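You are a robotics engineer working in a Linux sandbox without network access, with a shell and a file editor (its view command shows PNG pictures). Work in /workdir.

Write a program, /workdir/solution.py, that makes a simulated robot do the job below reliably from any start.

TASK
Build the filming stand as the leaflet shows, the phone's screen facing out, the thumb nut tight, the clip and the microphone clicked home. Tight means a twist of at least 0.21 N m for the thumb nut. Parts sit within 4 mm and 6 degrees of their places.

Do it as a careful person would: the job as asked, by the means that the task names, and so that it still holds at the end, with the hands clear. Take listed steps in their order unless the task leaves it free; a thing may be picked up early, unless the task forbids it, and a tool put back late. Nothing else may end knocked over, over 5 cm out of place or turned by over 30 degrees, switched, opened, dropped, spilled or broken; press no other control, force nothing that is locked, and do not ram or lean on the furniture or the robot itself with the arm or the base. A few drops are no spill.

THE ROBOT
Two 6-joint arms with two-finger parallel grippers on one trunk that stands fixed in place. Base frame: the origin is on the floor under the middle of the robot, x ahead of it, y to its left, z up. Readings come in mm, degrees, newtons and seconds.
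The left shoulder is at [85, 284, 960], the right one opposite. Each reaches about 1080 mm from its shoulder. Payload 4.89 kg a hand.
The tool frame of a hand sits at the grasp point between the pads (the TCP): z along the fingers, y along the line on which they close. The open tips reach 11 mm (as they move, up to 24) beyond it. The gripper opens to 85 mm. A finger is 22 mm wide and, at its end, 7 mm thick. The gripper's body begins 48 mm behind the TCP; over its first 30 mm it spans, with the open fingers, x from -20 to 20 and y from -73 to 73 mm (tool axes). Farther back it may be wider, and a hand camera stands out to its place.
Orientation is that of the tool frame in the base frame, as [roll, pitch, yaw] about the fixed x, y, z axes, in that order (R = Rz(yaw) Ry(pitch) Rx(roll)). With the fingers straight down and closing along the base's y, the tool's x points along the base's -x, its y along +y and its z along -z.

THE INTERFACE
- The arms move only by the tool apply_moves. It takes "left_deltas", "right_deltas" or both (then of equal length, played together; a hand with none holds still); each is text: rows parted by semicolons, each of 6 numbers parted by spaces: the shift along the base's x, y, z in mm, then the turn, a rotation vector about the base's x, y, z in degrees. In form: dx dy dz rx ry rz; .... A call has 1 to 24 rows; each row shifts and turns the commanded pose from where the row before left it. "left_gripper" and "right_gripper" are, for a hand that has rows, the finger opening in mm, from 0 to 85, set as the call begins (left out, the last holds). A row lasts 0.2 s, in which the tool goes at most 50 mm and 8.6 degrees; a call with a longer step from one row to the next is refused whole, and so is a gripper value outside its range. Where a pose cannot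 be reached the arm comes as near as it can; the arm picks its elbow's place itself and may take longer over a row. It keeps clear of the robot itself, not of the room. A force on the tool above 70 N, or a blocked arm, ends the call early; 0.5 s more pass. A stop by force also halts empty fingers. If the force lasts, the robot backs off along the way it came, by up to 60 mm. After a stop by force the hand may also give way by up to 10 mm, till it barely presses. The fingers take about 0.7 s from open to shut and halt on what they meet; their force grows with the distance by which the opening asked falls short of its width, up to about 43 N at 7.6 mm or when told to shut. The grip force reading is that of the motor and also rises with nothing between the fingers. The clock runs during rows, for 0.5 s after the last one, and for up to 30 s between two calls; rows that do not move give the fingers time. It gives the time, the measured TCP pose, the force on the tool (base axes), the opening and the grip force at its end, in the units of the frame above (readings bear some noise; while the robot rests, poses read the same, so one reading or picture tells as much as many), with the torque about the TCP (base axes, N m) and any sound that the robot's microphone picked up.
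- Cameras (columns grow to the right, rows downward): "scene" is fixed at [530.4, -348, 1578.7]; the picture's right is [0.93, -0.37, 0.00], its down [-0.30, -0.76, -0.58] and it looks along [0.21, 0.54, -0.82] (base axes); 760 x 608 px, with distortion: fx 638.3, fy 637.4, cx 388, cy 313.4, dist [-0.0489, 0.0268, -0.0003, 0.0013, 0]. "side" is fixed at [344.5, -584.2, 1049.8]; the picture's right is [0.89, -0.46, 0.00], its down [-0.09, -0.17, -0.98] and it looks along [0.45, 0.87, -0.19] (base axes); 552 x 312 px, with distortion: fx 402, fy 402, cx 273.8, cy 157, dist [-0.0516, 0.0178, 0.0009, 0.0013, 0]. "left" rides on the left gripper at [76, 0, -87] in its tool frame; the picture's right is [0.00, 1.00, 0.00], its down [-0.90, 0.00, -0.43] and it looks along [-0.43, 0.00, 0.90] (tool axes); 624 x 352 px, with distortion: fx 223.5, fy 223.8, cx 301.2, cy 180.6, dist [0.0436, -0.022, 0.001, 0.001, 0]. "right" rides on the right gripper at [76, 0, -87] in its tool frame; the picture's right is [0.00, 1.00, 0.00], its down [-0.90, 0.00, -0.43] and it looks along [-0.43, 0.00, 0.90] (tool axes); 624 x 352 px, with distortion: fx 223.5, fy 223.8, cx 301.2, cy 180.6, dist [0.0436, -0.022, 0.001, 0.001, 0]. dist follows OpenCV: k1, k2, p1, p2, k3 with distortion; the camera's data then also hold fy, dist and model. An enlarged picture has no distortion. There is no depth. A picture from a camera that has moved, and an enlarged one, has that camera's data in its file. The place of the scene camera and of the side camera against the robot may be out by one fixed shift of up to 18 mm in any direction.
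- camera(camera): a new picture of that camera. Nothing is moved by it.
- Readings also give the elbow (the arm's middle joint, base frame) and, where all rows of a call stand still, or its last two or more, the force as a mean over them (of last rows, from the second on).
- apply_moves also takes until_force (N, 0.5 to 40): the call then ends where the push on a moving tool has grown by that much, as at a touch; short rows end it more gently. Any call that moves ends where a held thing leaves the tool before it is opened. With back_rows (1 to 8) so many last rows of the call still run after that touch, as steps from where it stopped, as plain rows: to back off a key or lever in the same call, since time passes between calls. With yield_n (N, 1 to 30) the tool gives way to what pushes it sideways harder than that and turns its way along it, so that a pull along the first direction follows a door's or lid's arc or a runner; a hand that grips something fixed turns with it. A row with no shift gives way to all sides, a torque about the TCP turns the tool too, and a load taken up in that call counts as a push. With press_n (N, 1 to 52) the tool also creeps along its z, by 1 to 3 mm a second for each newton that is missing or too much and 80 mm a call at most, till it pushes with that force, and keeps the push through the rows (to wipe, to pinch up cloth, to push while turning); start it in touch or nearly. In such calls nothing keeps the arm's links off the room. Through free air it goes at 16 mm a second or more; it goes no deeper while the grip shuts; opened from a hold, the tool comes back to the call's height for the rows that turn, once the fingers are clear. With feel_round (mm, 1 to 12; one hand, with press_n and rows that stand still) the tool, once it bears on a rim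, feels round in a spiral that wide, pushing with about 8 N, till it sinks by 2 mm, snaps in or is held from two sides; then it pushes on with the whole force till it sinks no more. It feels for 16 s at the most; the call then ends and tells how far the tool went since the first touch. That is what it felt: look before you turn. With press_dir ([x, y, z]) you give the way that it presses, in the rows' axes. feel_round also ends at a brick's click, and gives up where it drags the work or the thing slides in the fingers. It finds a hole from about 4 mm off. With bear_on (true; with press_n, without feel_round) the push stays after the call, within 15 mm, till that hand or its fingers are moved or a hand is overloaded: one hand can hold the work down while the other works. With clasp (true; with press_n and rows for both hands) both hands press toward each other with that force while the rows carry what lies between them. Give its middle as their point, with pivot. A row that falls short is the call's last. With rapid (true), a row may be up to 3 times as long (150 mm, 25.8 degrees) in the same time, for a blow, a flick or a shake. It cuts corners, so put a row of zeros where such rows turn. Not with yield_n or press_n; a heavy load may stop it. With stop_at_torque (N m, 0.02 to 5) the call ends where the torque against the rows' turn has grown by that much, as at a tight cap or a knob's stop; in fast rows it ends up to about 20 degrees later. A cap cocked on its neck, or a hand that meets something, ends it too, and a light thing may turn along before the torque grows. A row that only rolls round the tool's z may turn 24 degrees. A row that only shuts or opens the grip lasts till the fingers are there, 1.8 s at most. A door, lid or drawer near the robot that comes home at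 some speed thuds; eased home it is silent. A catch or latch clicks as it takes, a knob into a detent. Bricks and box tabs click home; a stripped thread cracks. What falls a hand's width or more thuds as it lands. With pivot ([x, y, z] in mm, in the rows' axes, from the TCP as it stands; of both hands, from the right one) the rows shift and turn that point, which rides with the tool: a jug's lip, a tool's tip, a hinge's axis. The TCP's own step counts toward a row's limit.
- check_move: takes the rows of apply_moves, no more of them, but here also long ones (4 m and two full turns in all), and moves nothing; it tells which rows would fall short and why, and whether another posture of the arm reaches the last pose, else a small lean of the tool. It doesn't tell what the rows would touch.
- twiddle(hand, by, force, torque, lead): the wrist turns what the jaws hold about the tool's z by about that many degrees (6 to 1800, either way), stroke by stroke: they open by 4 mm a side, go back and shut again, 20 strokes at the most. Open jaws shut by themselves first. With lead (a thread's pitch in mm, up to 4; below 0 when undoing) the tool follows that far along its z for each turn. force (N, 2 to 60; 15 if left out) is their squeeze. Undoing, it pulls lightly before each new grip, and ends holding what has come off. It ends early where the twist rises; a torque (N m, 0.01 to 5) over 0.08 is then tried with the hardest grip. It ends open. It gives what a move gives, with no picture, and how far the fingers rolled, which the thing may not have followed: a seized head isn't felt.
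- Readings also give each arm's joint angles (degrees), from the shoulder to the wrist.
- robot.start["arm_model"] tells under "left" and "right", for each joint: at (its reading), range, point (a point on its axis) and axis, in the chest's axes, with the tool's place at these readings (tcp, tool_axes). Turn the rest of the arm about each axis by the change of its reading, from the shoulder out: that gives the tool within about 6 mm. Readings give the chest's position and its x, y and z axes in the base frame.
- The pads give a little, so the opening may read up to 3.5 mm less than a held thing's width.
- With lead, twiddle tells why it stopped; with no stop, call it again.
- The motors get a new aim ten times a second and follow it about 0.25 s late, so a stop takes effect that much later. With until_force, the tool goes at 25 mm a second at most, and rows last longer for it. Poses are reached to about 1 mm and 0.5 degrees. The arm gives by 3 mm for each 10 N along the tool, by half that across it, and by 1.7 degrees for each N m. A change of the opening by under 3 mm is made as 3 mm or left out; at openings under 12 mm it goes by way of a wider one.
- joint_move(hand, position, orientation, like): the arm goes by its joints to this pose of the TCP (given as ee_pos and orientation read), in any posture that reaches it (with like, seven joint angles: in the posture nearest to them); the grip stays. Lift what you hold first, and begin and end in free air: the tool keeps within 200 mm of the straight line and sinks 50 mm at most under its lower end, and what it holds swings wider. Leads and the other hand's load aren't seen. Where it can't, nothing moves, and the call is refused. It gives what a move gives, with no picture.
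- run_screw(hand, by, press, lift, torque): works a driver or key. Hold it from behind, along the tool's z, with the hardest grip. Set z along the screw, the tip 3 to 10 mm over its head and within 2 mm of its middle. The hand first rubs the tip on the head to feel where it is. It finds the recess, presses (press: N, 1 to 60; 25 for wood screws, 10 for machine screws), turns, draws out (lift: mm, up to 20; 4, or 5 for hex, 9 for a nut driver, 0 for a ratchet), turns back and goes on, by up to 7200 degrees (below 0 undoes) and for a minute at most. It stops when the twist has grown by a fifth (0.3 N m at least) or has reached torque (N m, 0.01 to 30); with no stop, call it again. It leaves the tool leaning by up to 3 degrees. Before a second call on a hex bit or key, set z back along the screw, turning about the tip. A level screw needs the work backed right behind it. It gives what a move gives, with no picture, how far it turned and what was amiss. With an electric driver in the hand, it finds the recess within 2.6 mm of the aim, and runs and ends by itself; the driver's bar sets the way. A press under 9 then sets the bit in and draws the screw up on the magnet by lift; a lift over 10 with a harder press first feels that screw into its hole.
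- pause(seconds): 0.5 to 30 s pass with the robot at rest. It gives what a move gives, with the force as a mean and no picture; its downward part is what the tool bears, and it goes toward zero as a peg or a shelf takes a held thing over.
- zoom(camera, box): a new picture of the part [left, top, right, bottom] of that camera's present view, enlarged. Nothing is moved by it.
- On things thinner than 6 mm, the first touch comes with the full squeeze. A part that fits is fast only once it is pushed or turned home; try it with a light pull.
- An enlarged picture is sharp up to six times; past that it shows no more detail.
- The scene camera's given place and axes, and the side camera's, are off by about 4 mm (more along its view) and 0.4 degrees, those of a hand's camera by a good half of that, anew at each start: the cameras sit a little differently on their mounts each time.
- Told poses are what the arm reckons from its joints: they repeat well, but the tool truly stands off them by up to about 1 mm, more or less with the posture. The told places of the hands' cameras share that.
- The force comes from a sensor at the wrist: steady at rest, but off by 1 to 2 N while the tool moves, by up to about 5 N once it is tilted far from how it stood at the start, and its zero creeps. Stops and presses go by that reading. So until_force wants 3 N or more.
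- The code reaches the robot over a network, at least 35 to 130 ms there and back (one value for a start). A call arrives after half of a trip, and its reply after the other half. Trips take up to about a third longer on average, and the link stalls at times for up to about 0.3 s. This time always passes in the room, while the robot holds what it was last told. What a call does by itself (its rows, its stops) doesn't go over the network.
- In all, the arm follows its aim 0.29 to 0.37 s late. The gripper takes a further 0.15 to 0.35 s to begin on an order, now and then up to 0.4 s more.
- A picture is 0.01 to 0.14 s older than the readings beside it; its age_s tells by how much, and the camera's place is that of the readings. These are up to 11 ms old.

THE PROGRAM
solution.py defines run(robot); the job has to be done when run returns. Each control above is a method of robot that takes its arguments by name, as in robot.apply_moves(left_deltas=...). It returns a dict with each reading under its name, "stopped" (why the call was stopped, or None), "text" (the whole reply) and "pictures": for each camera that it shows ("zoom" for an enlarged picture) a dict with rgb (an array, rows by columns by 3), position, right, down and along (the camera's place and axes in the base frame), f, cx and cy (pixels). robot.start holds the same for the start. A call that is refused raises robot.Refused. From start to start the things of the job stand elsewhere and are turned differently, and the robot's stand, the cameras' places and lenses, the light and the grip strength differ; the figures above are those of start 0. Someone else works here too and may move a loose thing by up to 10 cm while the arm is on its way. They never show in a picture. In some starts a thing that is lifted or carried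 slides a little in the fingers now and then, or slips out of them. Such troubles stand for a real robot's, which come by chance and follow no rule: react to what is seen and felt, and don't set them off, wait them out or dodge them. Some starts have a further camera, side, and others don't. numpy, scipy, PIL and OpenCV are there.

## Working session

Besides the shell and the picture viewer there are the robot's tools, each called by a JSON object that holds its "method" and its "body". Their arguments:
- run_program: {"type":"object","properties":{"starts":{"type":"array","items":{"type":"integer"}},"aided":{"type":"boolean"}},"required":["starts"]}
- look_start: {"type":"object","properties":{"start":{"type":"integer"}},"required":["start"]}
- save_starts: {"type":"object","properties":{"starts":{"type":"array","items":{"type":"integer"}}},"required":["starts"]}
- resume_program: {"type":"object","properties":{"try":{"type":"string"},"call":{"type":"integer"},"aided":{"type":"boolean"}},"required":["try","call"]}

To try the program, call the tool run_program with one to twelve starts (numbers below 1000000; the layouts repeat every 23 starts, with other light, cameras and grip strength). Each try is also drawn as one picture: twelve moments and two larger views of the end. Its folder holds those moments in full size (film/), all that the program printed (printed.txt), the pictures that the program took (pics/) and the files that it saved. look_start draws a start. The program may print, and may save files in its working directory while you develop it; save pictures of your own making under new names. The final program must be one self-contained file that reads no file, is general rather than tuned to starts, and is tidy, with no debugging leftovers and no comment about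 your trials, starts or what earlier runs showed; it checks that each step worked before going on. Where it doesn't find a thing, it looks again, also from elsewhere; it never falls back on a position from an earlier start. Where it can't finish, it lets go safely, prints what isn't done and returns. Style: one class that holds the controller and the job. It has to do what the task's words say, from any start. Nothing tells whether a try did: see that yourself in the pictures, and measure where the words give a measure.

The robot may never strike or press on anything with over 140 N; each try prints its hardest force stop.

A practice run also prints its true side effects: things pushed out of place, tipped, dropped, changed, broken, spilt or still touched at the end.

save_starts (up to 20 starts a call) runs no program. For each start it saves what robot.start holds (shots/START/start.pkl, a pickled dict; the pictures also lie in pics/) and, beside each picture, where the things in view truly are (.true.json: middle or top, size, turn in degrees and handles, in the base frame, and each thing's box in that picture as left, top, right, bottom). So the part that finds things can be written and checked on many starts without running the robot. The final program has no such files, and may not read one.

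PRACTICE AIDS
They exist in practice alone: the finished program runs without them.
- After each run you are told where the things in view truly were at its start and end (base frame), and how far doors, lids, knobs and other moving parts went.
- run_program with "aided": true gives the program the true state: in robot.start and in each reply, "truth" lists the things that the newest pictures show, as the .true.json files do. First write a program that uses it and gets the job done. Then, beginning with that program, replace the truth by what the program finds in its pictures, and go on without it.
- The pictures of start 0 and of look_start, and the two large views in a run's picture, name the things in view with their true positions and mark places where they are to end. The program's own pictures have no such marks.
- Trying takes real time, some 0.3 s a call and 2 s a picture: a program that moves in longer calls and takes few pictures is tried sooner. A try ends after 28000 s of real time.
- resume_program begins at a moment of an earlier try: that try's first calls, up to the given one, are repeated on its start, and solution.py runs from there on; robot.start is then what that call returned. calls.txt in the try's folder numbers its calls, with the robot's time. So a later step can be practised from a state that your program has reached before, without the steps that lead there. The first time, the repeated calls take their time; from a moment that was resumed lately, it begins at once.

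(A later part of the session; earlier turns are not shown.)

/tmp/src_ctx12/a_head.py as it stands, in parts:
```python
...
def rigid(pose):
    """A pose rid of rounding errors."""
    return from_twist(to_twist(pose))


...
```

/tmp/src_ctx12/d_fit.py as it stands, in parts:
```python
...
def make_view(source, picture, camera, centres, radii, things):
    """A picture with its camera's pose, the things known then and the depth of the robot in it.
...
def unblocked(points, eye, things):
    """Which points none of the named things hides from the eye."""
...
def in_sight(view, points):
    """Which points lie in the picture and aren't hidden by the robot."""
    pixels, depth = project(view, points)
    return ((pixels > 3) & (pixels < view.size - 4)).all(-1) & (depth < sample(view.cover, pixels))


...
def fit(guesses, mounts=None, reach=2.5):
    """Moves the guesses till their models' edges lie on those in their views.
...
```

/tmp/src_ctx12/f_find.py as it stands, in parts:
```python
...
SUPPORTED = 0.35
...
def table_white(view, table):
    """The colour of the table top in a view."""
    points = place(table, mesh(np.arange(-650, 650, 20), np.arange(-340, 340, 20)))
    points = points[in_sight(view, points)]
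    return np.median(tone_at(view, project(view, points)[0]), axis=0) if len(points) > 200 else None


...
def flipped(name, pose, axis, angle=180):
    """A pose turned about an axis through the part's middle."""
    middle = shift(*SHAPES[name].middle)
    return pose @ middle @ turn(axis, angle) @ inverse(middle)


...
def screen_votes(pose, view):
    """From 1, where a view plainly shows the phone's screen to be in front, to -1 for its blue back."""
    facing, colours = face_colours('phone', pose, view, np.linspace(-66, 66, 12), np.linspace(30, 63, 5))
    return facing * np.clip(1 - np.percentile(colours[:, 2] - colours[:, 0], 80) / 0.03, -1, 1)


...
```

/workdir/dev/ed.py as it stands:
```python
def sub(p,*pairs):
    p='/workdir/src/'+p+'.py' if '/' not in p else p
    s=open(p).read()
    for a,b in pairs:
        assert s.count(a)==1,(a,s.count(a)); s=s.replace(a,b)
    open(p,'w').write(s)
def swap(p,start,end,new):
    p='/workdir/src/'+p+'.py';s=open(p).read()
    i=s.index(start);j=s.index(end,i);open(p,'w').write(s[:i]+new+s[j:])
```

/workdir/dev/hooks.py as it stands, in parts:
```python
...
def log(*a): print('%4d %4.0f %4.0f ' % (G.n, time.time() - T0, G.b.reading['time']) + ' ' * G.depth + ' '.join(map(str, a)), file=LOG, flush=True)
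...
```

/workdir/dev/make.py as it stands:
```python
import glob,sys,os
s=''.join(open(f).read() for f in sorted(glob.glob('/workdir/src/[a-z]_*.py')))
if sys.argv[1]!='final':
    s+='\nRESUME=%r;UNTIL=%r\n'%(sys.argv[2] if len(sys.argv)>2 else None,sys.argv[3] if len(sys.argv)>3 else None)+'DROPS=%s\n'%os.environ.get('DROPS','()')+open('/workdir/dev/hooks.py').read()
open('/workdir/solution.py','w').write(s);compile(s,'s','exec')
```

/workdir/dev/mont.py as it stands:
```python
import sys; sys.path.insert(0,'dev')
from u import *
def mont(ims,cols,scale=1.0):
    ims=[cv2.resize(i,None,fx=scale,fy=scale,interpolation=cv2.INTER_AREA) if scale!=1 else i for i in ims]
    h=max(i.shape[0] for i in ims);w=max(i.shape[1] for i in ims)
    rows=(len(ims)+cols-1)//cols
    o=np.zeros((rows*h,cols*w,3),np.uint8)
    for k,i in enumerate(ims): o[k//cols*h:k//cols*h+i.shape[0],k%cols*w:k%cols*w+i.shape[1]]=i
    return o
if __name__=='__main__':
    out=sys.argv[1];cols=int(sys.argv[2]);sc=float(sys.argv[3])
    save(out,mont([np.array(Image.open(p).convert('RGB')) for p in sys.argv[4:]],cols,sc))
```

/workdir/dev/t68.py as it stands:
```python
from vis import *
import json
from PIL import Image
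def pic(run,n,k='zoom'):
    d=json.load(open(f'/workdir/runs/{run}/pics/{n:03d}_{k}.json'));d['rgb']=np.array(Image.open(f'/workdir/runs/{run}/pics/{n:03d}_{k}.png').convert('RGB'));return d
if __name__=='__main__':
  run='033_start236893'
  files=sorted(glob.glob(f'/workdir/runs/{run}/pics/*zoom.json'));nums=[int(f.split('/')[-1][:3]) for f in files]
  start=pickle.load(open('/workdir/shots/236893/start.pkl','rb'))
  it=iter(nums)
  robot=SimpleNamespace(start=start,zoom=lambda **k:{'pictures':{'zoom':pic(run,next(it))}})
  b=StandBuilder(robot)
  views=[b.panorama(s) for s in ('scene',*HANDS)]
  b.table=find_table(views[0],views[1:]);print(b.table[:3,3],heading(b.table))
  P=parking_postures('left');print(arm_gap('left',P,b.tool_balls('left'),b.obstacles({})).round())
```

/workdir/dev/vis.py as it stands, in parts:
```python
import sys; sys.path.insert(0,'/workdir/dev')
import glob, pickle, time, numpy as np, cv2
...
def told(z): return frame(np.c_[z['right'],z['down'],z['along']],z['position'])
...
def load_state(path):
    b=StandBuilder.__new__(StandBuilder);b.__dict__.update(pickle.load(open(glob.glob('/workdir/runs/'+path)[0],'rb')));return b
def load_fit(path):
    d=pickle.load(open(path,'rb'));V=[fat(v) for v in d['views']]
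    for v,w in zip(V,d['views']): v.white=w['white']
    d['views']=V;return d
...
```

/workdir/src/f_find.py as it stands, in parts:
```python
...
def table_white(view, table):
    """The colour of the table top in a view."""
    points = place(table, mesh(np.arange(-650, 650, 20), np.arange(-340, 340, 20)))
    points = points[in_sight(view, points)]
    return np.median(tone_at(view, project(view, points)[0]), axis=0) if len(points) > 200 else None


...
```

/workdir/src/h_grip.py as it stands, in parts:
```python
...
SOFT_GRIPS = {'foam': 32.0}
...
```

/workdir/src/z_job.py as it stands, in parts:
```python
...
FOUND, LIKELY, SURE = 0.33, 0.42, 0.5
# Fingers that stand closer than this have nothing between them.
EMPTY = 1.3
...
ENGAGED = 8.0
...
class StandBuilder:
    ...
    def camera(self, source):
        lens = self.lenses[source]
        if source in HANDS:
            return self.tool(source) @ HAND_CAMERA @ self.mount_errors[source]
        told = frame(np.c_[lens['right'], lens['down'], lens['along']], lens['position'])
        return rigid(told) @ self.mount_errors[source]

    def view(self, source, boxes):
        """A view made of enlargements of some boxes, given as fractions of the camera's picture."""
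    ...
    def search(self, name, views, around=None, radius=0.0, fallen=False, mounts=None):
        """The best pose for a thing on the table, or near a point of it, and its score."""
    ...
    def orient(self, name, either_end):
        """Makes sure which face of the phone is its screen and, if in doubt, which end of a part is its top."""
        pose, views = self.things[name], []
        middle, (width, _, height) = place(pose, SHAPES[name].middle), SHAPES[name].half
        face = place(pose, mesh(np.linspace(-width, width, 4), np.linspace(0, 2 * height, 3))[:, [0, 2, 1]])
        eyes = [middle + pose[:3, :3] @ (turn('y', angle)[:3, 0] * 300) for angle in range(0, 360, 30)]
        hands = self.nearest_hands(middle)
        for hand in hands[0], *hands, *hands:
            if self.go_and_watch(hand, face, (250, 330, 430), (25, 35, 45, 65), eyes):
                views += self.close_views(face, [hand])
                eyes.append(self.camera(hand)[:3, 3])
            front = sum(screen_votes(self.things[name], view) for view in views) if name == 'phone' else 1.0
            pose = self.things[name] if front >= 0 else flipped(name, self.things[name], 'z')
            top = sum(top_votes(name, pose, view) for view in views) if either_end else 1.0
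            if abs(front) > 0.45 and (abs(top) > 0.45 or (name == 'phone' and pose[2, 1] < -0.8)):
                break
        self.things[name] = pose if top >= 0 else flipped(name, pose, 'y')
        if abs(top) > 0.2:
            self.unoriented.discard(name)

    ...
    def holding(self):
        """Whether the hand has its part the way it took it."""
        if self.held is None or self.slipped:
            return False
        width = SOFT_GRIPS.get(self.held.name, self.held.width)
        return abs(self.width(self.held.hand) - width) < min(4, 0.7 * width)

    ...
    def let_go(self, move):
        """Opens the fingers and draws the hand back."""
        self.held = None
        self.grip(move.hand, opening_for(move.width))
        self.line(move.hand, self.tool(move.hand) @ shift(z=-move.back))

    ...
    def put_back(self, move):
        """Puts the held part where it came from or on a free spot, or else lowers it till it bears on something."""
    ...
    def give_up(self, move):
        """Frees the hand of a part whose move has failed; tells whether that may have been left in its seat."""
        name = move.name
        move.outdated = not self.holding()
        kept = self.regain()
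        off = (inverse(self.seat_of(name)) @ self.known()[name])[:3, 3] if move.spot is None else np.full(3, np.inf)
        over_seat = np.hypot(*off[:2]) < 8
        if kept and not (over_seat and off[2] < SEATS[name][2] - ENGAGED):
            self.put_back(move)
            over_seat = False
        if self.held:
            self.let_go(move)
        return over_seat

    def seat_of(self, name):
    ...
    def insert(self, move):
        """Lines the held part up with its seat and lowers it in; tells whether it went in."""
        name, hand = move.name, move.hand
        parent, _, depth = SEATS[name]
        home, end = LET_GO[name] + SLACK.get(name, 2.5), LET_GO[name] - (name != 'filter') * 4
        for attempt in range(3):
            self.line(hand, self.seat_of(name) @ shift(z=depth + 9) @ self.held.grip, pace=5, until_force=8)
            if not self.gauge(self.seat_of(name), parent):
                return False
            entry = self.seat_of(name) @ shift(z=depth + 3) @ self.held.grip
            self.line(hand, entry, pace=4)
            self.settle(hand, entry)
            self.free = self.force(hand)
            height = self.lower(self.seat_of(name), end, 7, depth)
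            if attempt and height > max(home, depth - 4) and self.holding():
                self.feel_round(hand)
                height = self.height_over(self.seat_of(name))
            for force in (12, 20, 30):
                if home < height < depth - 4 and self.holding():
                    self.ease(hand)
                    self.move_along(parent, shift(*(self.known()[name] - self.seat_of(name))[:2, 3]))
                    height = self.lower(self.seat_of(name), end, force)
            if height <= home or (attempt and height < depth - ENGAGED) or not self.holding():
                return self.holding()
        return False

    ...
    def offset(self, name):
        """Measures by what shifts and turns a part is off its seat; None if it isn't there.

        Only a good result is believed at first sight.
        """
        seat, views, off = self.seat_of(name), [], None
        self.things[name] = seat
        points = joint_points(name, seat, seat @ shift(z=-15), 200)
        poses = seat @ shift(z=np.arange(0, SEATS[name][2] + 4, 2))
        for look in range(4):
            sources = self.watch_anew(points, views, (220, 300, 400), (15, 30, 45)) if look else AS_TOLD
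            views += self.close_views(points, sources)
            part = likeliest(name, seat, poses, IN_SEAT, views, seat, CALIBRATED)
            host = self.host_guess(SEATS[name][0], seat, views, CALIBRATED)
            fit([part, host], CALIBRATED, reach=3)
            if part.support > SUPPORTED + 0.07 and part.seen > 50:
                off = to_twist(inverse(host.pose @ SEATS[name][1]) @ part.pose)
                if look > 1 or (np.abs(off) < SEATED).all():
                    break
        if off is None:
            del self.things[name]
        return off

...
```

```bash
cd /workdir && cp runs/037_start18665/pics/037_zoom.png /tmp/a.png; python - <<'EOF'
import cv2,numpy as np
a=cv2.imread('/tmp/a.png');fs=[cv2.imread('/workdir/runs/037_start18665/fit%03d.jpg'%i) for i in (32,35)]
W=max(i.shape[1] for i in fs);o=[np.pad(i,((0,0),(0,W-i.shape[1]),(0,0))) for i in [a]+fs]
cv2.imwrite('/tmp/o.png',np.vstack(o))
fs=[cv2.imread('/workdir/runs/037_start799874/fit%03d.jpg'%i) for i in (55,56,57,58,59)]
W=max(i.shape[1] for i in fs);o=[np.pad(i,((0,0),(0,W-i.shape[1]),(0,0))) for i in fs]
cv2.imwrite('/tmp/o2.png',cv2.resize(np.vstack(o),None,fx=.7,fy=.7,interpolation=cv2.INTER_AREA))
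EOF
sed -n '/bring foam/,$p' runs/037_start799874/log.txt | head -24 | cut -c1-190
```

```text
 555 2367 1118 bring foam
 555 2368 1118  carry <foam left #20 seat>
 561 2386 1133   fit53 foam lrs sup 0.74/251 [ 0.9  2.8  0.1  0.  -0.   0.2]  
 563 2389 1133   check foam old 0.81 new 0.79 merit 0.65 d 3
 572 2409 1148    pick_up <foam left #20 seat> -> True F [-1.1 -0.1 -1.5] w 31.3/1
 577 2442 1161   fit54 foam lrs sup 0.61/184 [ 0.4 -0.1 -1.4  0.  -0.6  0.1]  
 577 2442 1161   fit54 mic lrs sup 0.64/440 [ 0.5  0.4 -0.5  0.4  0.  -0.2]  
 582 2455 1166   fit55 foam lrs sup 0.53/184 [ 0.   0.   0.2 -0.2  0.3  0.2]  
 582 2455 1166   fit55 mic lrsl sup 0.66/570 [ 0.4 -0.  -0.   0.  -0.1  0. ]  
 589 2479 1174   >> apply_moves follow stopped in row 9 (left hand): touch; the commanded pose now lies on the row's line, as far along as the tool got
 589 2479 1176    lower -> 19.93 F [ 1.   2.4 -4.2] w 33.2/4
 589 2479 1176   ease [ 1.   2.4 -4.2] h 19.9
 591 2491 1178   >> apply_moves follow stopped in row 7 (left hand): touch; the commanded pose now lies on the row's line, as far along as the tool got
 591 2491 1180    lower -> 8.54 F [-0.6 -0.5  0.2] w 34.4/9
 592 2502 1182    lower -> 2.64 F [-1.5 -2.7 13.4] w 34.0/10
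 592 2502 1182   ease [-1.5 -2.7 13.4] h 2.6
 596 2523 1188    lower -> 2.66 F [-1.  -1.7 13.1] w 33.6/9
 597 2532 1188   >> apply_moves follow stopped in row 5 (left hand): touch; the commanded pose now lies on the row's line, as far along as the tool got
 600 2536 1189   fit56 foam lrs sup 0.51/208 [ 1.9 -0.1  3.3  0.4 -0.1 -0.2] RIVAL 
 600 2536 1189   fit56 mic lrsl sup 0.60/385 [-0.3  0.8  0.6 -0.1  0.1 -0.2]  
 601 2547 1189   >> apply_moves follow stopped in row 8 (left hand): the held thing left the tool; the commanded pose is now the measured one
 602 2552 1193   >> apply_moves follow stopped in row 10 (left hand): touch; the commanded pose now lies on the row's line, as far along as the tool got
 602 2552 1195    lower -> 16.02 F [-0.5 -0.4  0.2] w 32.3/4
 602 2552 1195   FAIL insert <foam left #20 seat> -> False 
```

View /tmp/o.png

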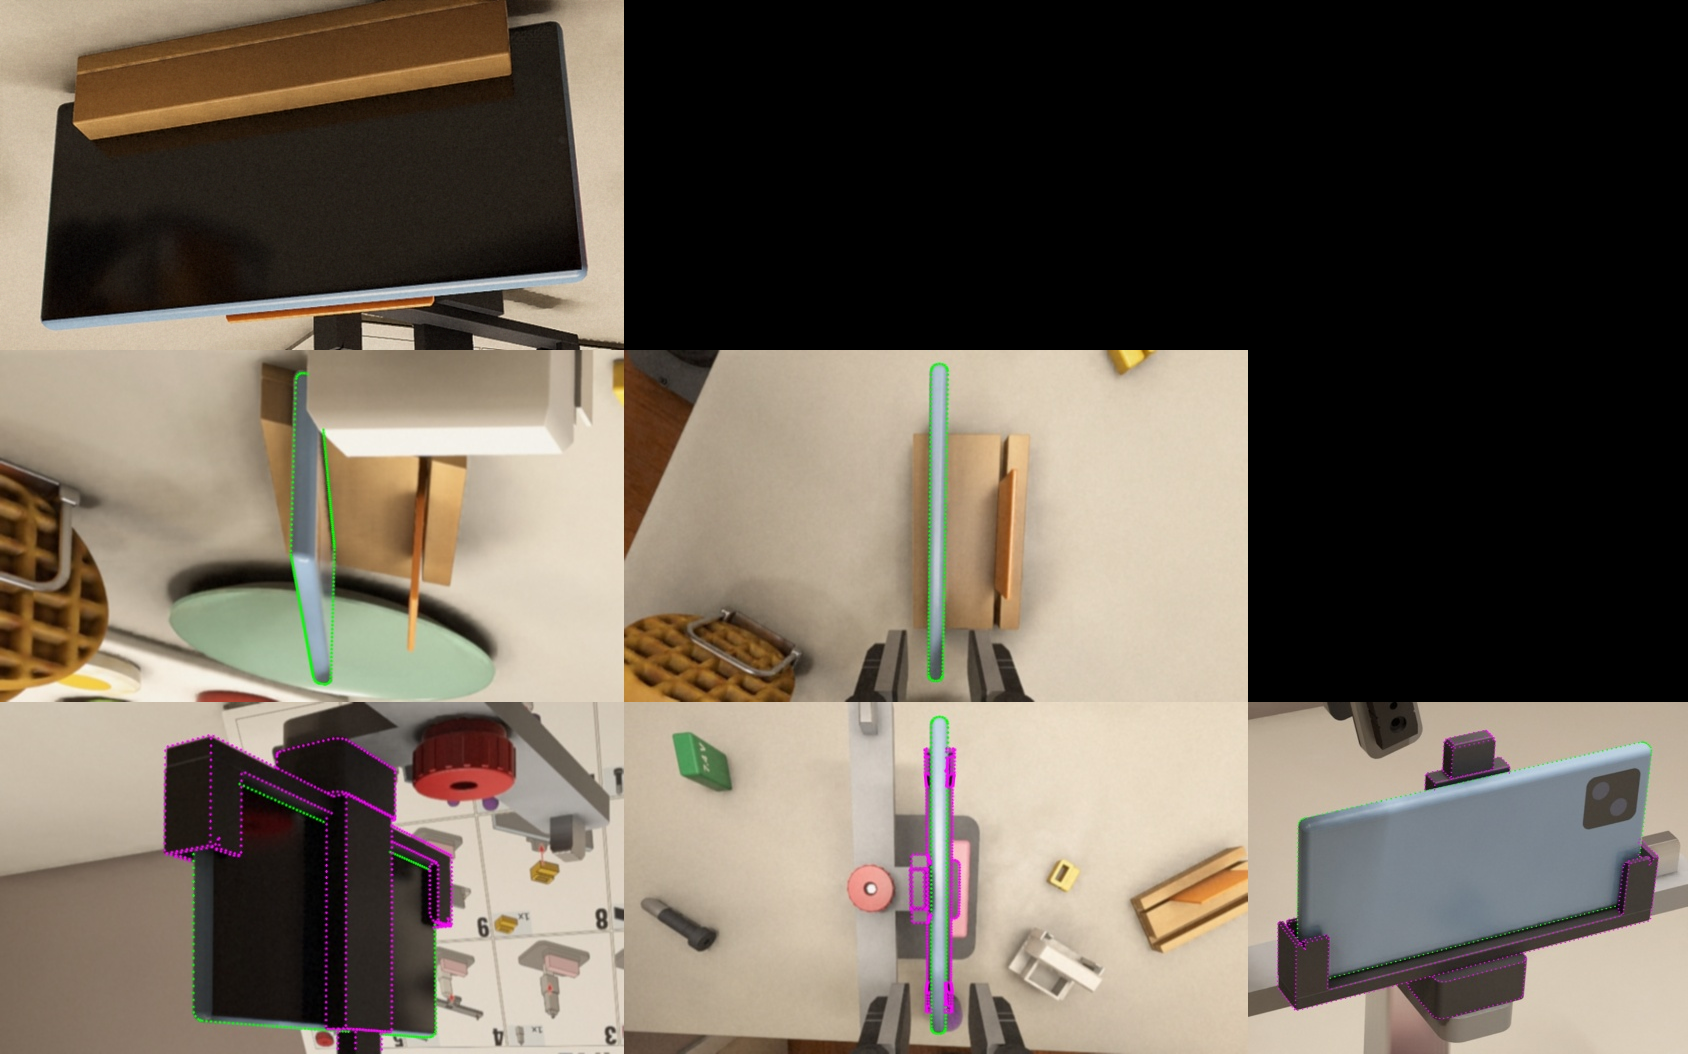

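View /tmp/o2.png

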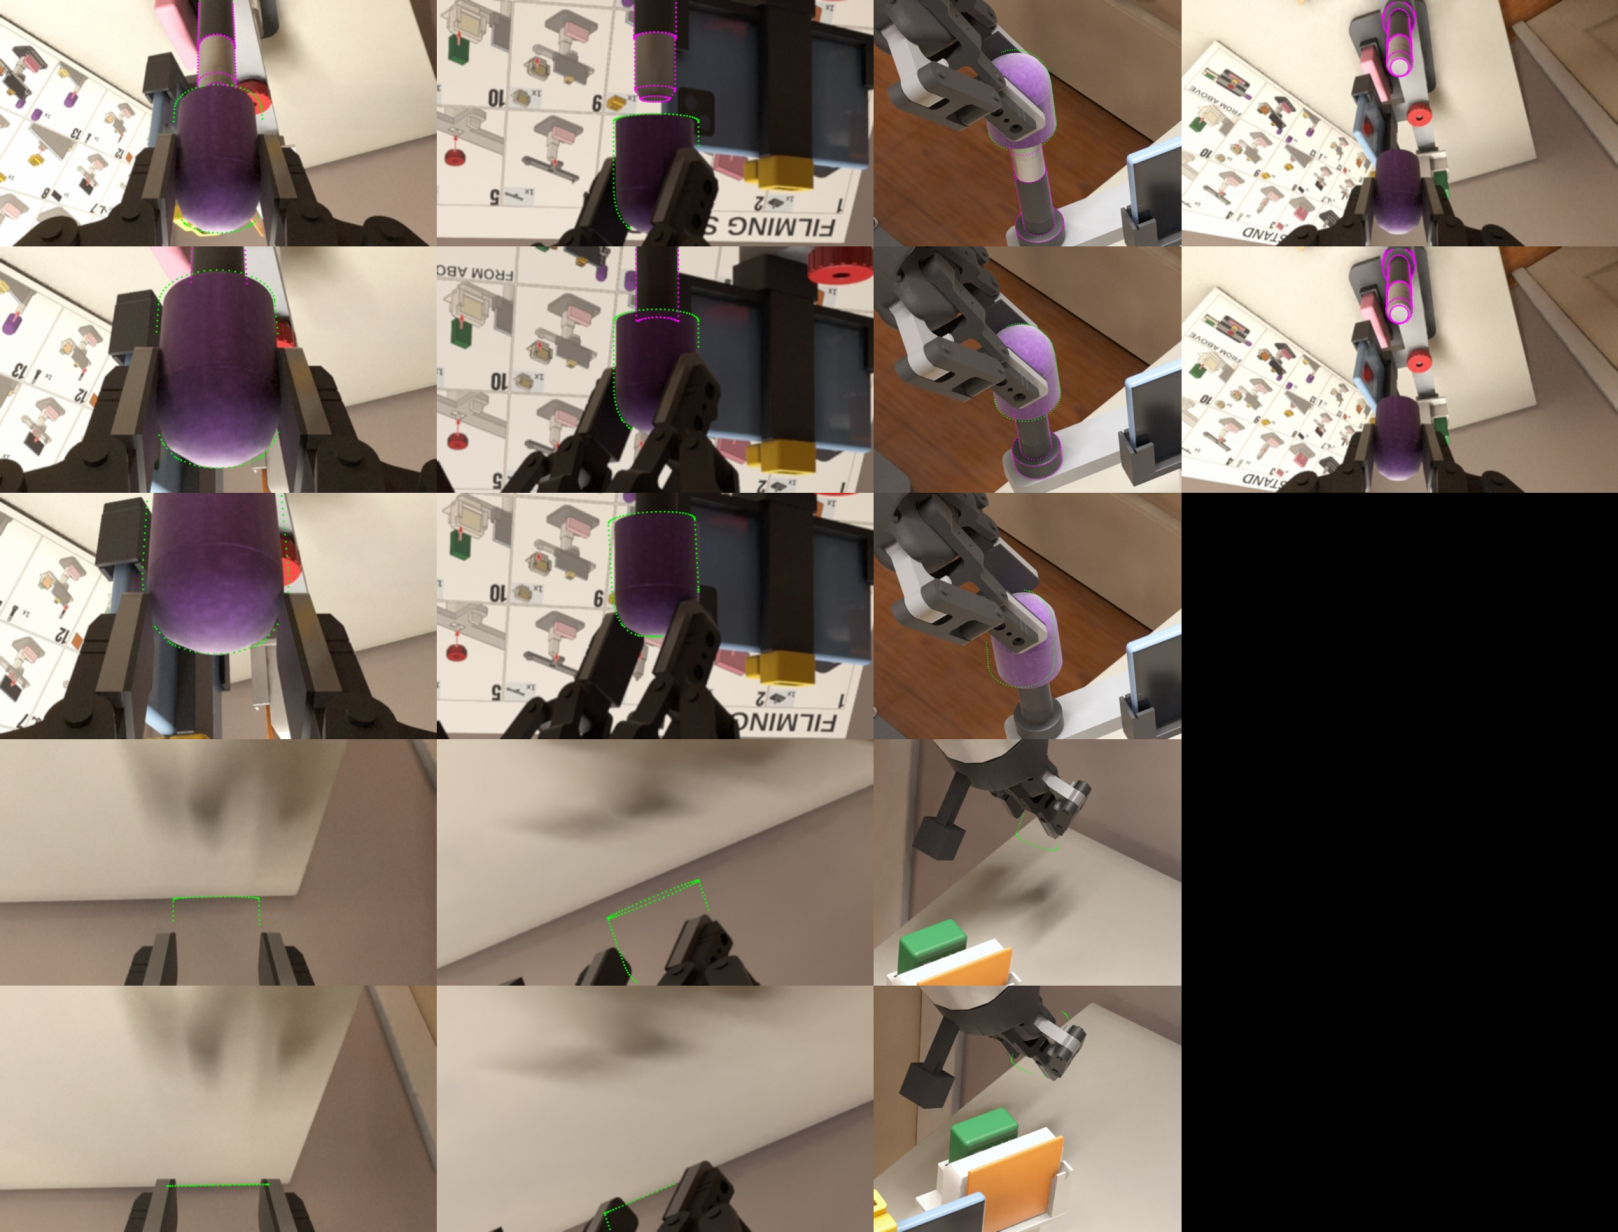

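```bash
cd /workdir && grep -n "def make_view" -A32 src/f_find.py src/d_fit.py | cut -c1-150; grep -n "def in_sight" -A10 src/*.py | cut -c1-150;  grep -n "def unblocked" -A16 src/*.py | cut -c1-150; grep -n "\.white" src/*.py | cut -c1-170; cat > dev/t72.py <<'EOF'
from t68 import *
b=load_state('037_start18665/state_bank*')
z=pic('037_start18665',37)
v=make_view('right',z,rigid(told(z)),np.zeros((0,3)),np.zeros(0),b.things)
print(b.whites, table_white(v,b.table))
for w in (table_white(v,b.table),b.whites['right']):
    v.white=w;print(screen_votes(b.things['phone'],v))
EOF
cd dev; OMP_NUM_THREADS=1 python t72.py
```

```text
src/d_fit.py:5:def make_view(source, picture, camera, centres, radii, things):
src/d_fit.py-6-    """A picture with its camera's pose, the things known then and the depth of the robot in it.
src/d_fit.py-7-
src/d_fit.py-8-    The picture is smoothed and kept in hundredths of a grey level.
src/d_fit.py-9-    """
src/d_fit.py-10-    tone = cv2.GaussianBlur(picture['rgb'] * np.uint16(100), (7, 7), 0.8)
src/d_fit.py-11-    view = SimpleNamespace(
src/d_fit.py-12-        source=source, tone=tone, camera=camera, f=picture['f'], centre=np.array([picture['cx'], picture['cy']]),
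src/d_fit.py-13-        size=np.array(tone.shape[1::-1]), cover=np.full(tone.shape[:2], 60000, np.uint16), things=things, maps={},
src/d_fit.py-14-        white=None)
src/d_fit.py-15-    rays, angles = centres - camera[:3, 3], np.radians(np.arange(0, 360, 30))[:, None]
src/d_fit.py-16-    across = unit(np.cross(rays, camera[:3, 1] + 0.01))[:, None]
src/d_fit.py-17-    rims = np.cos(angles) * across + np.sin(angles) * np.cross(unit(rays)[:, None], across)
src/d_fit.py-18-    pixels, depths = project(view, centres[:, None] + (1.05 * radii[:, None, None] + 2) * rims)
src/d_fit.py-19-    for i in np.argsort(-depths.mean(1)):
src/d_fit.py-20-        if np.linalg.norm(rays[i]) > radii[i] and depths[i].max() > 20:
src/d_fit.py-21-            cv2.fillConvexPoly(view.cover, contour(pixels[i]), float(depths[i].mean()))
src/d_fit.py-22-    return view
src/d_fit.py-23-
src/d_fit.py-24-
src/d_fit.py-25-def contour(pixels):
src/d_fit.py-26-    return cv2.convexHull(pixels.clip(-3e4, 3e4).round().astype(np.int32))
src/d_fit.py-27-
src/d_fit.py-28-
src/d_fit.py-29-def project(view, points):
src/d_fit.py-30-    """Pixels and depths of points given in the robot's frame."""
src/d_fit.py-31-    local = place(inverse(view.camera), points)
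src/d_fit.py-32-    depth = np.maximum(local[..., 2], 1.0)
src/d_fit.py-33-    return view.centre + view.f * local[..., :2] / depth[..., None], depth
src/d_fit.py-34-
src/d_fit.py-35-
src/d_fit.py-36-def picture_spots(lens, local):
src/d_fit.py-37-    """Where points in a camera's frame lie in its plain picture, as fractions of the picture's size."""
src/d_fit.py:67:def in_sight(view, points):
src/d_fit.py-68-    """Which points lie in the picture and aren't hidden by the robot."""
src/d_fit.py-69-    pixels, depth = project(view, points)
src/d_fit.py-70-    return ((pixels > 3) & (pixels < view.size - 4)).all(-1) & (depth < sample(view.cover, pixels))
src/d_fit.py-71-
src/d_fit.py-72-
src/d_fit.py-73-def edge_candidates(item, pose, view, reach):
src/d_fit.py-74-    """The picture's edges within reach (mm) of each visible sample of a guess's edges."""
src/d_fit.py-75-    shape, eye = item.shape, view.camera[:3, 3]
src/d_fit.py-76-    index = visible(shape, place(inverse(pose), eye))
src/d_fit.py-77-    points = place(pose, shape.point[index])
src/d_fit.py:54:def unblocked(points, eye, things):
src/d_fit.py-55-    """Which points none of the named things hides from the eye."""
src/d_fit.py-56-    seen = np.ones(len(points), bool)
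src/d_fit.py-57-    for name, pose in things.items():
src/d_fit.py-58-        back = inverse(pose)
src/d_fit.py-59-        seen[seen] = ~hidden(SHAPES[name], place(back, points[seen]), place(back, eye), -0.3)
src/d_fit.py-60-    return seen
src/d_fit.py-61-
src/d_fit.py-62-
src/d_fit.py-63-def without(things, *names):
src/d_fit.py-64-    return {name: pose for name, pose in things.items() if name not in names}
src/d_fit.py-65-
src/d_fit.py-66-
src/d_fit.py-67-def in_sight(view, points):
src/d_fit.py-68-    """Which points lie in the picture and aren't hidden by the robot."""
src/d_fit.py-69-    pixels, depth = project(view, points)
src/d_fit.py-70-    return ((pixels > 3) & (pixels < view.size - 4)).all(-1) & (depth < sample(view.cover, pixels))
src/f_find.py:94:    red, green, blue = np.moveaxis(tone_at(view, pixels) / view.white + 0.08, -1, 0)
src/f_find.py:368:    return facing * seen.mean(), tone_at(view, project(view, points[seen])[0]) / view.white
src/z_job.py:48:        self.whites = dict.fromkeys(AS_TOLD, np.array([180.0, 169, 150]))
src/z_job.py:233:        view.white = self.whites[source] if white is None else white
src/z_job.py:351:                self.whites[source] = np.median(whites, axis=0)
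src/z_job.py:353:            view.things, view.white = self.things, self.whites[view.source]
{'left': array([198.01, 180.75, 157.16], dtype=float32), 'right': array([205.32, 187.82, 159.66], dtype=float32), 'scene': array([180.29, 162.77, 141.33], dtype=float32)} [40.67 34.14 27.1 ]
0.024849546754843733
-0.8722142770041641
```

```bash
cd /workdir && sed -n '/bring battery/,/bring filter/p' runs/037_start415400/log.txt | cut -c1-150 | grep -v "check\|search" ; sed -n '/bring mic/,/bring foam/p' runs/037_start567171/log.txt | cut -c1-170 | head -24; grep -A9 "bring nut" runs/037_start729648/log.txt | tail -10 | cut -c1-170;  grep -A12 "carry <clip right #70" runs/037_start577559/log.txt | cut -c1-170 | head -16
```

```text
 372 1814  772 bring battery
 372 1814  772  carry <battery left #25 seat>
 377 1822  781   fit37 battery lrs sup 0.89/322 [ 0.8 -0.9  0.   0.   0.  -0.1]  
 383 1830  789    pick_up <battery left #25 seat> -> True F [-0.7 -0.8 -0.2] w 38.1/48
 384 1846  789   >> apply_moves follow stopped in row 7 (left hand): the held thing left the tool; the commanded pose is now the measured one
 384 1846  796   FAIL travel left -> False 
 385 1850  800   FAIL travel left -> False 
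 385 1850  800   FAIL reach left -> False 
 385 1850  800   FAIL come_over <battery left #25 seat> -> False 
 385 1850  800   FAIL put_on <battery left #25 seat> -> False 
 385 1850  800   give_up <battery left #25 seat>
 388 1853  805   FAIL give_up -> False 
 388 1853  805   look_for battery [870.  276.8 905.2]
 407 1879  820  FAIL carry -> False 
 407 1879  820  orient battery True
 408 1881  820  carry <battery left #35 seat>
 414 1890  836   fit40 battery lrs sup 0.65/278 [-0.1 -1.6 -1.8  1.8  0.6 -0. ] RIVAL 
 423 1899  847    pick_up <battery left #35 seat> -> True F [ 0.2  0.4 -0.1] w 38.1/47
 424 1913  847   >> apply_moves follow stopped in row 7 (left hand): the held thing left the tool; the commanded pose is now the measured one
 424 1913  853   FAIL travel left -> False 
 425 1917  858   FAIL travel left -> False 
 425 1917  858   FAIL reach left -> False 
 425 1917  858   FAIL come_over <battery left #35 seat> -> False 
 425 1917  858   FAIL put_on <battery left #35 seat> -> False 
 425 1917  858   give_up <battery left #35 seat>
 428 1920  863   FAIL give_up -> False 
 428 1920  863   look_for battery [896.2 310.8 883.5]
 447 1947  879  FAIL carry -> False 
 447 1947  879  orient battery True
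 449 1951  884  carry <battery left #35 seat>
 455 1960  895   fit43 battery lrs sup 0.74/274 [ 0.5 -0.1  0.6 -0.3  0.3 -0.5]  
 461 1967  901   >> apply_moves follow stopped in row 6 (left hand): the held thing left the tool; the commanded pose is now the measured one
 461 1967  903    pick_up <battery left #35 seat> -> True F [-0.2  0.2  0.6] w 5.6/2
 461 1967  903   FAIL travel left -> False 
 462 1971  908   FAIL travel left -> False 
 462 1971  908   FAIL reach left -> False 
 462 1971  908   FAIL come_over <battery left #35 seat> -> False 
 462 1971  908   FAIL put_on <battery left #35 seat> -> False 
 462 1971  908   give_up <battery left #35 seat>
 465 1974  913   FAIL give_up -> False 
 465 1974  913   look_for battery [907.6 325.5 848. ]
 484 2006  926  FAIL carry -> False 
 484 2006  926  orient battery True
 485 2008  926  carry <battery left #35 seat>
 491 2017  942   fit46 battery lrs sup 0.75/276 [ 0.6 -0.5  0.4 -0.1  1.  -0.1]  
 502 2028  955    pick_up <battery left #35 seat> -> True F [ 0.3  0.3 -0.4] w 38.1/47
 507 2052  966   fit47 battery lrs sup 0.79/232 [-0.7  0.   0.9  0.1  1.3 -0.1]  
 507 2052  966   fit47 light lrs sup 0.58/1069 [-1.   0.7 -1.7 -0.2 -0.2 -0.2] RIVAL 
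 512 2066  970   fit48 battery lrs sup 0.72/217 [ 3.3  0.   0.2  0.  -0.3  0. ]  
 512 2066  970   fit48 light lrsl sup 0.54/1411 [-0.3  0.1  0.2  0.1  0.2  0.1]  
 519 2086  978   >> apply_moves follow stopped in row 14 (left hand): touch; the commanded pose now lies on the row's line, as far along as the tool g
 519 2086  982    lower -> -0.01 F [0.1 0.1 1.7] w 38.1/47
 524 2096  985   fit49 battery lrs sup 0.75/176 [-0.5 -0.2  0.4 -0.2  0.6  0.1]  
 524 2096  985   fit49 light lrs sup 0.54/1164 [-0.2  0.2  0.1 -0.1  0.3  0.3]  
 524 2096  985    offset battery -> [-0.6 -0.5  0.3 -0.5  0.4 -0.2] 
 524 2096  985 bring filter
 455 2128  942 bring mic
 455 2129  942  carry <mic left #33 seat>
 460 2148  956   fit47 mic l sup 0.76/192 [-2.3 -0.3 -0.2  0.2  0.2 -0.2]  
 462 2150  956   check mic old 0.61 new 0.60 merit 0.59 d 0
 464 2156  958   >> apply_moves follow stopped in row 11 (left hand): touch; the commanded pose now lies on the row's line, as far along as the tool got
 466 2161  965   FAIL pick_up <mic left #33 seat> -> False 
 466 2161  965  FAIL carry -> False 
 466 2162  965  carry <mic left #16 seat>
 469 2167  969   fit48 mic l sup 0.76/191 [ 0.1 -0.  -0.2 -0.2 -0.   0. ]  
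 471 2170  969   check mic old 0.61 new 0.61 merit 0.59 d 1
 473 2175  971   >> apply_moves follow stopped in row 12 (left hand): touch; the commanded pose now lies on the row's line, as far along as the tool got
 475 2179  977   FAIL pick_up <mic left #16 seat> -> False 
 475 2179  977  FAIL carry -> False 
 475 2184  977  carry <mic left #32 seat>
 482 2209  997   fit49 mic lrs sup 0.62/394 [ 0.1 -0.1  0.1 -0.2  0.4  0. ]  
 484 2212  997   check foam old 0.33 new 0.70 merit 0.58 d 10
 484 2213  997   check mic old 0.57 new 0.54 merit 0.51 d 6
 484 2213  997   look_for foam [741.4 311.1 740.2]
 498 2237 1006    search50 sightings foam 0.68 (array([741.6, 311.4, 740. ]), '') None
 503 2253 1015    search51 confirm foam 0.51 (array([738.3, 312.4, 740.2]), '') None
 503 2253 1015   FAIL locate left -> False 
 503 2253 1015   FAIL pick_up <mic left #32 seat> -> False 
 503 2253 1015  FAIL carry -> False 
 503 2259 1015  carry <mic left #32 seat>
 194 1108  335 bring nut
 194 1108  335  carry <nut left #24 seat>
 200 1121  351   fit17 nut ls sup 0.66/282 [ 0.3  0.2 -0.  -0.  -0.  -0.9]  
 202 1125  351   check nut old 0.76 new 0.77 merit 0.60 d 1
 212 1136  367   FAIL pick_up <nut left #24 seat> -> False 
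 212 1136  367  FAIL carry -> False 
 212 1137  367  carry <nut left #25 seat>
 216 1143  371   fit18 nut ls sup 0.10/283 [ 0.4  0.6 -0.   0.   0.  -5.2]  
 218 1145  371   check nut old 0.08 new 0.78 merit 0.62 d 98
 218 1146  371   look_for nut [886.9 405.5 740. ]
 106  982  188 carry <clip right #70 [ 908.7 -438.4]>
 111  992  203  fit9 clip lr sup 0.75/350 [ 0.7  0.8  0.  -0.  -0.   0. ]  
 113  995  203  check clip old 0.64 new 0.63 merit 0.57 d 0
 122 1007  218   pick_up <clip right #70 [ 908.7 -438.4]> -> True F [ 0.5 -0.9  1.5] w 26.9/37
 122 1007  218  put_down <clip right #70 [ 908.7 -438.4]> [ 908.7 -438.4  740. ]
 125 1065  241   fit10 clip lr sup 0.77/246 [-0.1  0.1 -0.3  0.2  0.3  0.1]  
 128 1070  244   >> apply_moves follow stopped in row 5 (right hand): touch; the commanded pose now lies on the row's line, as far along as the tool got
 128 1070  246  FAIL put_down -> False 
 128 1070  246  give_up <clip right #70 [ 908.7 -438.4]>
 128 1070  246   put_back <clip right #70 [ 908.7 -438.4]>
 129 1072  248    put_down <clip right #70 [ 908.7 -438.4]> [936.3 -22.3 740.3]
 132 1150  272     fit11 clip lr sup 0.84/169 [ 0.1  0.1  0.3  0.  -1.   0.1]  
 135 1157  276     >> apply_moves follow stopped in row 8 (right hand): touch; the commanded pose now lies on the row's line, as far along as the tool got
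```

```bash
cd /workdir && cat > /tmp/e3.py <<'EOF'
import sys; sys.path.insert(0,'/workdir/dev')
from ed import *
sub('f_find',
 ("""    points = points[in_sight(view, points)]
    return np.median(tone_at""","""    points = points[in_sight(view, points) & unblocked(points, view.camera[:3, 3], view.things)]
    return np.median(tone_at"""))
sub('z_job',
 ("""        view.white = self.whites[source] if white is None else white
""","""        view.white = self.whites[source] if white is None or white.sum() < self.whites[source].sum() / 2 else white
"""),
 ("""            if height <= home or (attempt and height < depth - ENGAGED) or not self.holding():
""","""            if height <= home or ((attempt or name in SOFT_GRIPS) and height < depth - ENGAGED) or not self.holding():
"""),
 ("""        over_seat = np.hypot(*off[:2]) < 8
""","""        over_seat = np.hypot(*off[:2]) < 12
"""),
 ("""            self.put_back(move)
            over_seat = False
        if self.held:
            self.let_go(move)
        return over_seat
""","""            self.put_back(move)
        if self.held:
            self.let_go(move)
        return over_seat and name not in self.things
"""),
 ("""            if part.support > SUPPORTED + 0.07 and part.seen > 50:
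""","""            if name == 'phone' and sum(screen_votes(part.pose, view) for view in views) < -CLEAR_VOTE:
                part.pose = flipped(name, part.pose, 'z')
            if part.support > SUPPORTED + 0.07 and part.seen > 50:
"""),
 ("""            if abs(front) > 0.45 and (abs(top) > 0.45 or""","""            if abs(front) > CLEAR_VOTE and (abs(top) > CLEAR_VOTE or"""),
 ("""# Fingers that stand closer""","""# The sum of votes from which it is clear which way round a part is.
CLEAR_VOTE = 0.45
# Fingers that stand closer"""))
EOF
python /tmp/e3.py; awk 'length>120' src/*.py
cat > dev/t73.py <<'EOF'
from vis import *
import re
for r in sorted(glob.glob('/workdir/runs/03[0127]_*'))[int(sys.argv[1])::2]:
    L=open(r+'/log.txt').read().split('\n')
    i=[k for k,l in enumerate(L) if 'offset phone' in l]
    if not i: continue
    n=int([re.search(r'fit(\d+) phone',l).group(1) for l in L[:i[0]] if re.search(r'fit(\d+) phone',l)][-1])
    d=load_fit(r+'/fit%03d.pkl'%n);b=load_state(r.split('/')[-1]+'/state_phone*');P=d['guesses'][0]['pose'];out=[]
    for v in d['views']:
        old=v.white;w=table_white(v,b.table);v.white=b.whites[v.source] if w is None or w.sum()<b.whites[v.source].sum()/2 else w
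        out.append('%s %.2f (%.2f %.2f)'%(v.source[0],screen_votes(P,v),old.sum()/b.whites[v.source].sum(),v.white.sum()/b.whites[v.source].sum()))
    print(r.split('/')[-1],' '.join(out),flush=True)
EOF
cd dev; (OMP_NUM_THREADS=1 python t73.py 0 > /tmp/v0.txt 2>&1 & OMP_NUM_THREADS=1 python t73.py 1 > /tmp/v1.txt 2>&1; wait); cat /tmp/v0.txt /tmp/v1.txt; OMP_NUM_THREADS=1 python t72.py
```

```text
030_start34 l 0.00 (1.08 1.09) r 0.79 (0.10 1.00) s 0.00 (0.87 1.00)
030_start42 r 0.00 (1.05 1.07) s 0.17 (1.00 1.00)
030_start45 l 0.00 (1.14 1.17) r 0.00 (1.00 1.00) s 0.77 (1.00 1.00)
030_start47 l 0.00 (1.07 1.09) r 0.65 (1.00 1.00) s 0.70 (0.56 1.00)
030_start49 l 0.82 (0.92 1.00) r 0.00 (1.16 1.19) s 0.00 (1.00 1.00)
030_start51 l 0.00 (1.19 1.24) r 0.61 (1.00 1.00) s 0.00 (0.83 1.00)
031_start53 l 0.80 (0.88 1.00) r 0.00 (0.97 1.02) s 0.41 (1.00 1.00)
031_start56 l 0.46 (0.59 1.00) r 0.00 (1.17 1.20) s 0.37 (1.00 1.00)
031_start58 l 0.00 (1.04 1.07) r 0.20 (0.26 1.00) s 0.59 (1.00 1.00)
031_start60 l 0.69 (1.00 1.00) r 0.00 (0.82 0.87) s 0.00 (1.00 1.00)
031_start62 l 0.00 (1.12 1.15) r 0.30 (1.00 1.00) s 0.23 (1.00 1.00)
031_start64 l 0.00 (1.12 1.18) r 0.93 (0.94 1.00) s 0.36 (1.00 1.00)
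032_start65 l 0.00 (1.10 1.13) r 0.00 (0.89 0.87) s 0.00 (1.00 1.00)
032_start68 l 0.00 (1.14 1.17) r 0.00 (1.00 1.00) s 0.59 (1.00 1.00)
032_start70 l 0.00 (1.07 1.10) r 0.60 (0.60 1.00) s 0.44 (1.00 1.00)
032_start72 l 0.82 (1.00 1.00) r 0.00 (1.14 1.17)
032_start74 l 0.00 (1.19 1.18) r 0.88 (1.00 1.00) s 0.00 (1.00 1.00)
032_start81 l 0.00 (1.15 1.17) r 0.18 (0.34 1.00) s 0.35 (1.00 1.00)
037_start18665 l -0.35 (0.78 1.00) r 0.00 (0.93 0.96) s -0.74 (0.70 1.00)
037_start236893 l 0.67 (0.35 1.00) r 0.00 (1.04 1.04) s 0.00 (0.94 1.00)
037_start415400 l 0.25 (1.00 1.00) r 0.00 (1.07 1.08)
037_start567171 l 0.69 (1.00 1.00) r 0.00 (0.92 0.97) s 0.37 (1.00 1.00)
037_start702316 l 0.00 (0.95 1.01) r 0.00 (1.06 1.08)
037_start729648 l 0.00 (1.00 1.00) r 0.00 (0.87 0.90) s 0.25 (1.00 1.00)
030_start41 l 0.00 (1.06 1.12) r 0.93 (1.02 1.00) s 0.00 (0.91 0.95)
030_start43 l 0.26 (1.00 1.00) r 0.00 (1.01 1.06) s 0.00 (0.94 0.97)
030_start46 l 0.48 (0.33 1.05) r 0.00 (1.21 1.23) s 0.00 (1.00 1.00)
030_start48 l 0.00 (1.18 1.00) r 0.00 (1.01 1.03) s 0.63 (1.00 1.00)
030_start50 l 0.00 (1.04 1.00) r 0.00 (1.16 1.19) s 0.51 (1.00 1.00)
030_start52 l 0.00 (1.10 1.12) r 0.75 (0.37 1.00) s 0.24 (0.82 0.89)
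031_start54 l 0.00 (1.00 1.03) r 0.86 (0.56 1.00) s 0.00 (0.99 1.00)
031_start57 l 0.00 (1.06 1.16) r 0.00 (1.05 1.08)
031_start59 l 0.56 (0.59 1.00) r 0.00 (0.96 0.95) s 0.00 (1.00 1.00)
031_start61 l 0.00 (1.15 1.20) r 0.85 (0.13 1.00) s 0.00 (1.00 1.00)
031_start63 l 0.00 (0.96 0.97) r 0.00 (1.00 1.00) s 0.38 (1.00 1.00)
031_start67 l 0.00 (1.11 1.14) r 0.00 (1.00 1.00) s 0.65 (1.00 1.00)
032_start66 l 0.00 (1.02 1.10) r 0.00 (1.07 1.10) s 0.38 (0.65 1.00)
032_start69 l 0.49 (0.28 0.99) r 0.00 (1.05 1.07) s 0.22 (1.00 1.00)
032_start71 l 0.00 (1.08 1.00) r 0.00 (0.96 0.98) s 0.68 (0.81 1.00)
032_start73 l 0.00 (1.10 1.15) r 0.29 (1.00 1.00) s 0.47 (0.81 1.00)
032_start75 l 0.00 (1.09 1.10) r 0.75 (0.61 1.00) s 0.00 (0.87 1.00) l 0.41 (0.57 1.09)
032_start83 l 0.00 (0.88 1.10) r 0.00 (1.21 1.23) s 0.00 (1.00 1.00)
037_start217240 l 0.00 (1.06 1.09) r 0.89 (0.18 1.00) s 0.24 (1.00 1.00)
037_start407745 l 0.00 (1.28 1.29) r 0.65 (1.00 1.00) s 0.38 (1.00 1.00)
037_start529533 l 0.00 (1.20 1.25) r 0.29 (1.00 1.00) s 0.00 (1.00 1.00)
037_start577559 l 0.00 (1.11 1.11) r 0.75 (0.60 1.00) s 0.00 (0.80 0.85)
037_start717623 l 0.49 (0.31 1.08) r 0.00 (1.03 1.05)
037_start799874 l 0.77 (0.27 1.00) r 0.00 (1.15 1.18) s 0.59 (1.00 1.00)
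{'left': array([198.01, 180.75, 157.16], dtype=float32), 'right': array([205.32, 187.82, 159.66], dtype=float32), 'scene': array([180.29, 162.77, 141.33], dtype=float32)} NoneTraceback (most recent call last):
  File "/workdir/dev/t72.py", line 7, in <module>
    v.white=w;print(screen_votes(b.things['phone'],v))
                    ~~~~~~~~~~~~^^^^^^^^^^^^^^^^^^^^^
  File "/workdir/src/f_find.py", line 373, in screen_votes
    facing, colours = face_colours('phone', pose, view, np.linspace(-66, 66, 12), np.linspace(30, 63, 5))
                      ~~~~~~~~~~~~^^^^^^^^^^^^^^^^^^^^^^^^^^^^^^^^^^^^^^^^^^^^^^^^^^^^^^^^^^^^^^^^^^^^^^^
  File "/workdir/src/f_find.py", line 368, in face_colours
    return facing * seen.mean(), tone_at(view, project(view, points[seen])[0]) / view.white
                                 ~~~~~~~~~~~~~~~~~~~~~~~~~~~~~~~~~~~~~~~~~~~~~~^~~~~~~~~~~~
TypeError: unsupported operand type(s) for /: 'float' and 'NoneType'
```

```bash
cd /workdir && ls runs/037_start18665/state_phone* && python dev/make.py dev $(ls $PWD/runs/037_start18665/state_phone*) clip && cp -r src /tmp/src_ctx12b
```

```text
runs/037_start18665/state_phone_349.pkl
```

{"method": "resume_program", "body": {"try": "037_start18665", "call": 349}}

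```text
start 18665: the program ran to its end; ended at 1039 s after 147 calls; force stops 0; side effects: none; picture: runs/038_start18665/film.png
truly, at the start (base frame, mm): filming stand base middle [810.0, 131.0, 775.0], turned -11.0 degrees; power bank middle [725.0, -35.0, 770.0], turned 176.0 degrees; stand pole middle [925.0, 518.0, 812.0], turned 169.0 degrees; cross bar middle [800.0, 267.0, 757.0], turned -2.0 degrees; phone cradle middle [954.0, -46.0, 794.0], turned -108.0 degrees; phone middle [785.0, -174.0, 781.0], turned -58.0 degrees; video light middle [845.0, 479.0, 777.0], turned -107.0 degrees; light battery middle [918.0, 380.0, 768.0], turned 8.0 degrees; warm filter middle [818.0, -154.0, 777.0], turned -58.0 degrees; foam windscreen middle [658.0, 115.0, 763.0], turned 12.0 degrees; thumb nut middle [670.0, 185.0, 748.0], turned -110.0 degrees; phone clip middle [824.0, -11.0, 748.0], turned -25.0 degrees; microphone middle [751.0, 437.0, 752.0], turned 59.0 degrees; cheese waffle middle [714.0, -311.0, 789.0]; slotted wooden rest middle [802.0, -163.0, 751.0], turned -58.0 degrees; cheese waffle middle [714.0, -377.0, 789.0]
truly, at the end (base frame, mm): filming stand base middle [801.0, 150.0, 775.0], turned 2.0 degrees; power bank middle [802.0, 114.0, 786.0], turned -178.0 degrees; stand pole middle [800.0, 180.0, 828.0], turned -178.0 degrees; cross bar middle [801.0, 155.0, 893.0], turned 2.0 degrees; phone cradle middle [802.0, 131.0, 942.0], turned 3.0 degrees; phone middle [802.0, 131.0, 947.0], turned 3.0 degrees; video light middle [723.0, 0.0, 777.0], turned 61.0 degrees; light battery middle [918.0, 380.0, 768.0], turned 8.0 degrees; warm filter middle [818.0, -154.0, 777.0], turned -58.0 degrees; foam windscreen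 middle [658.0, 115.0, 763.0], turned 12.0 degrees; thumb nut middle [800.0, 179.0, 897.0], turned -86.0 degrees; phone clip middle [802.0, 134.0, 991.0], turned 3.0 degrees; microphone middle [751.0, 437.0, 752.0], turned 59.0 degrees; leaflet middle [1132.0, 117.0, 873.0], turned -95.0 degrees; slotted wooden rest middle [802.0, -163.0, 751.0], turned -58.0 degrees
mounted 7 calls 496 real 791 cpu 50
```

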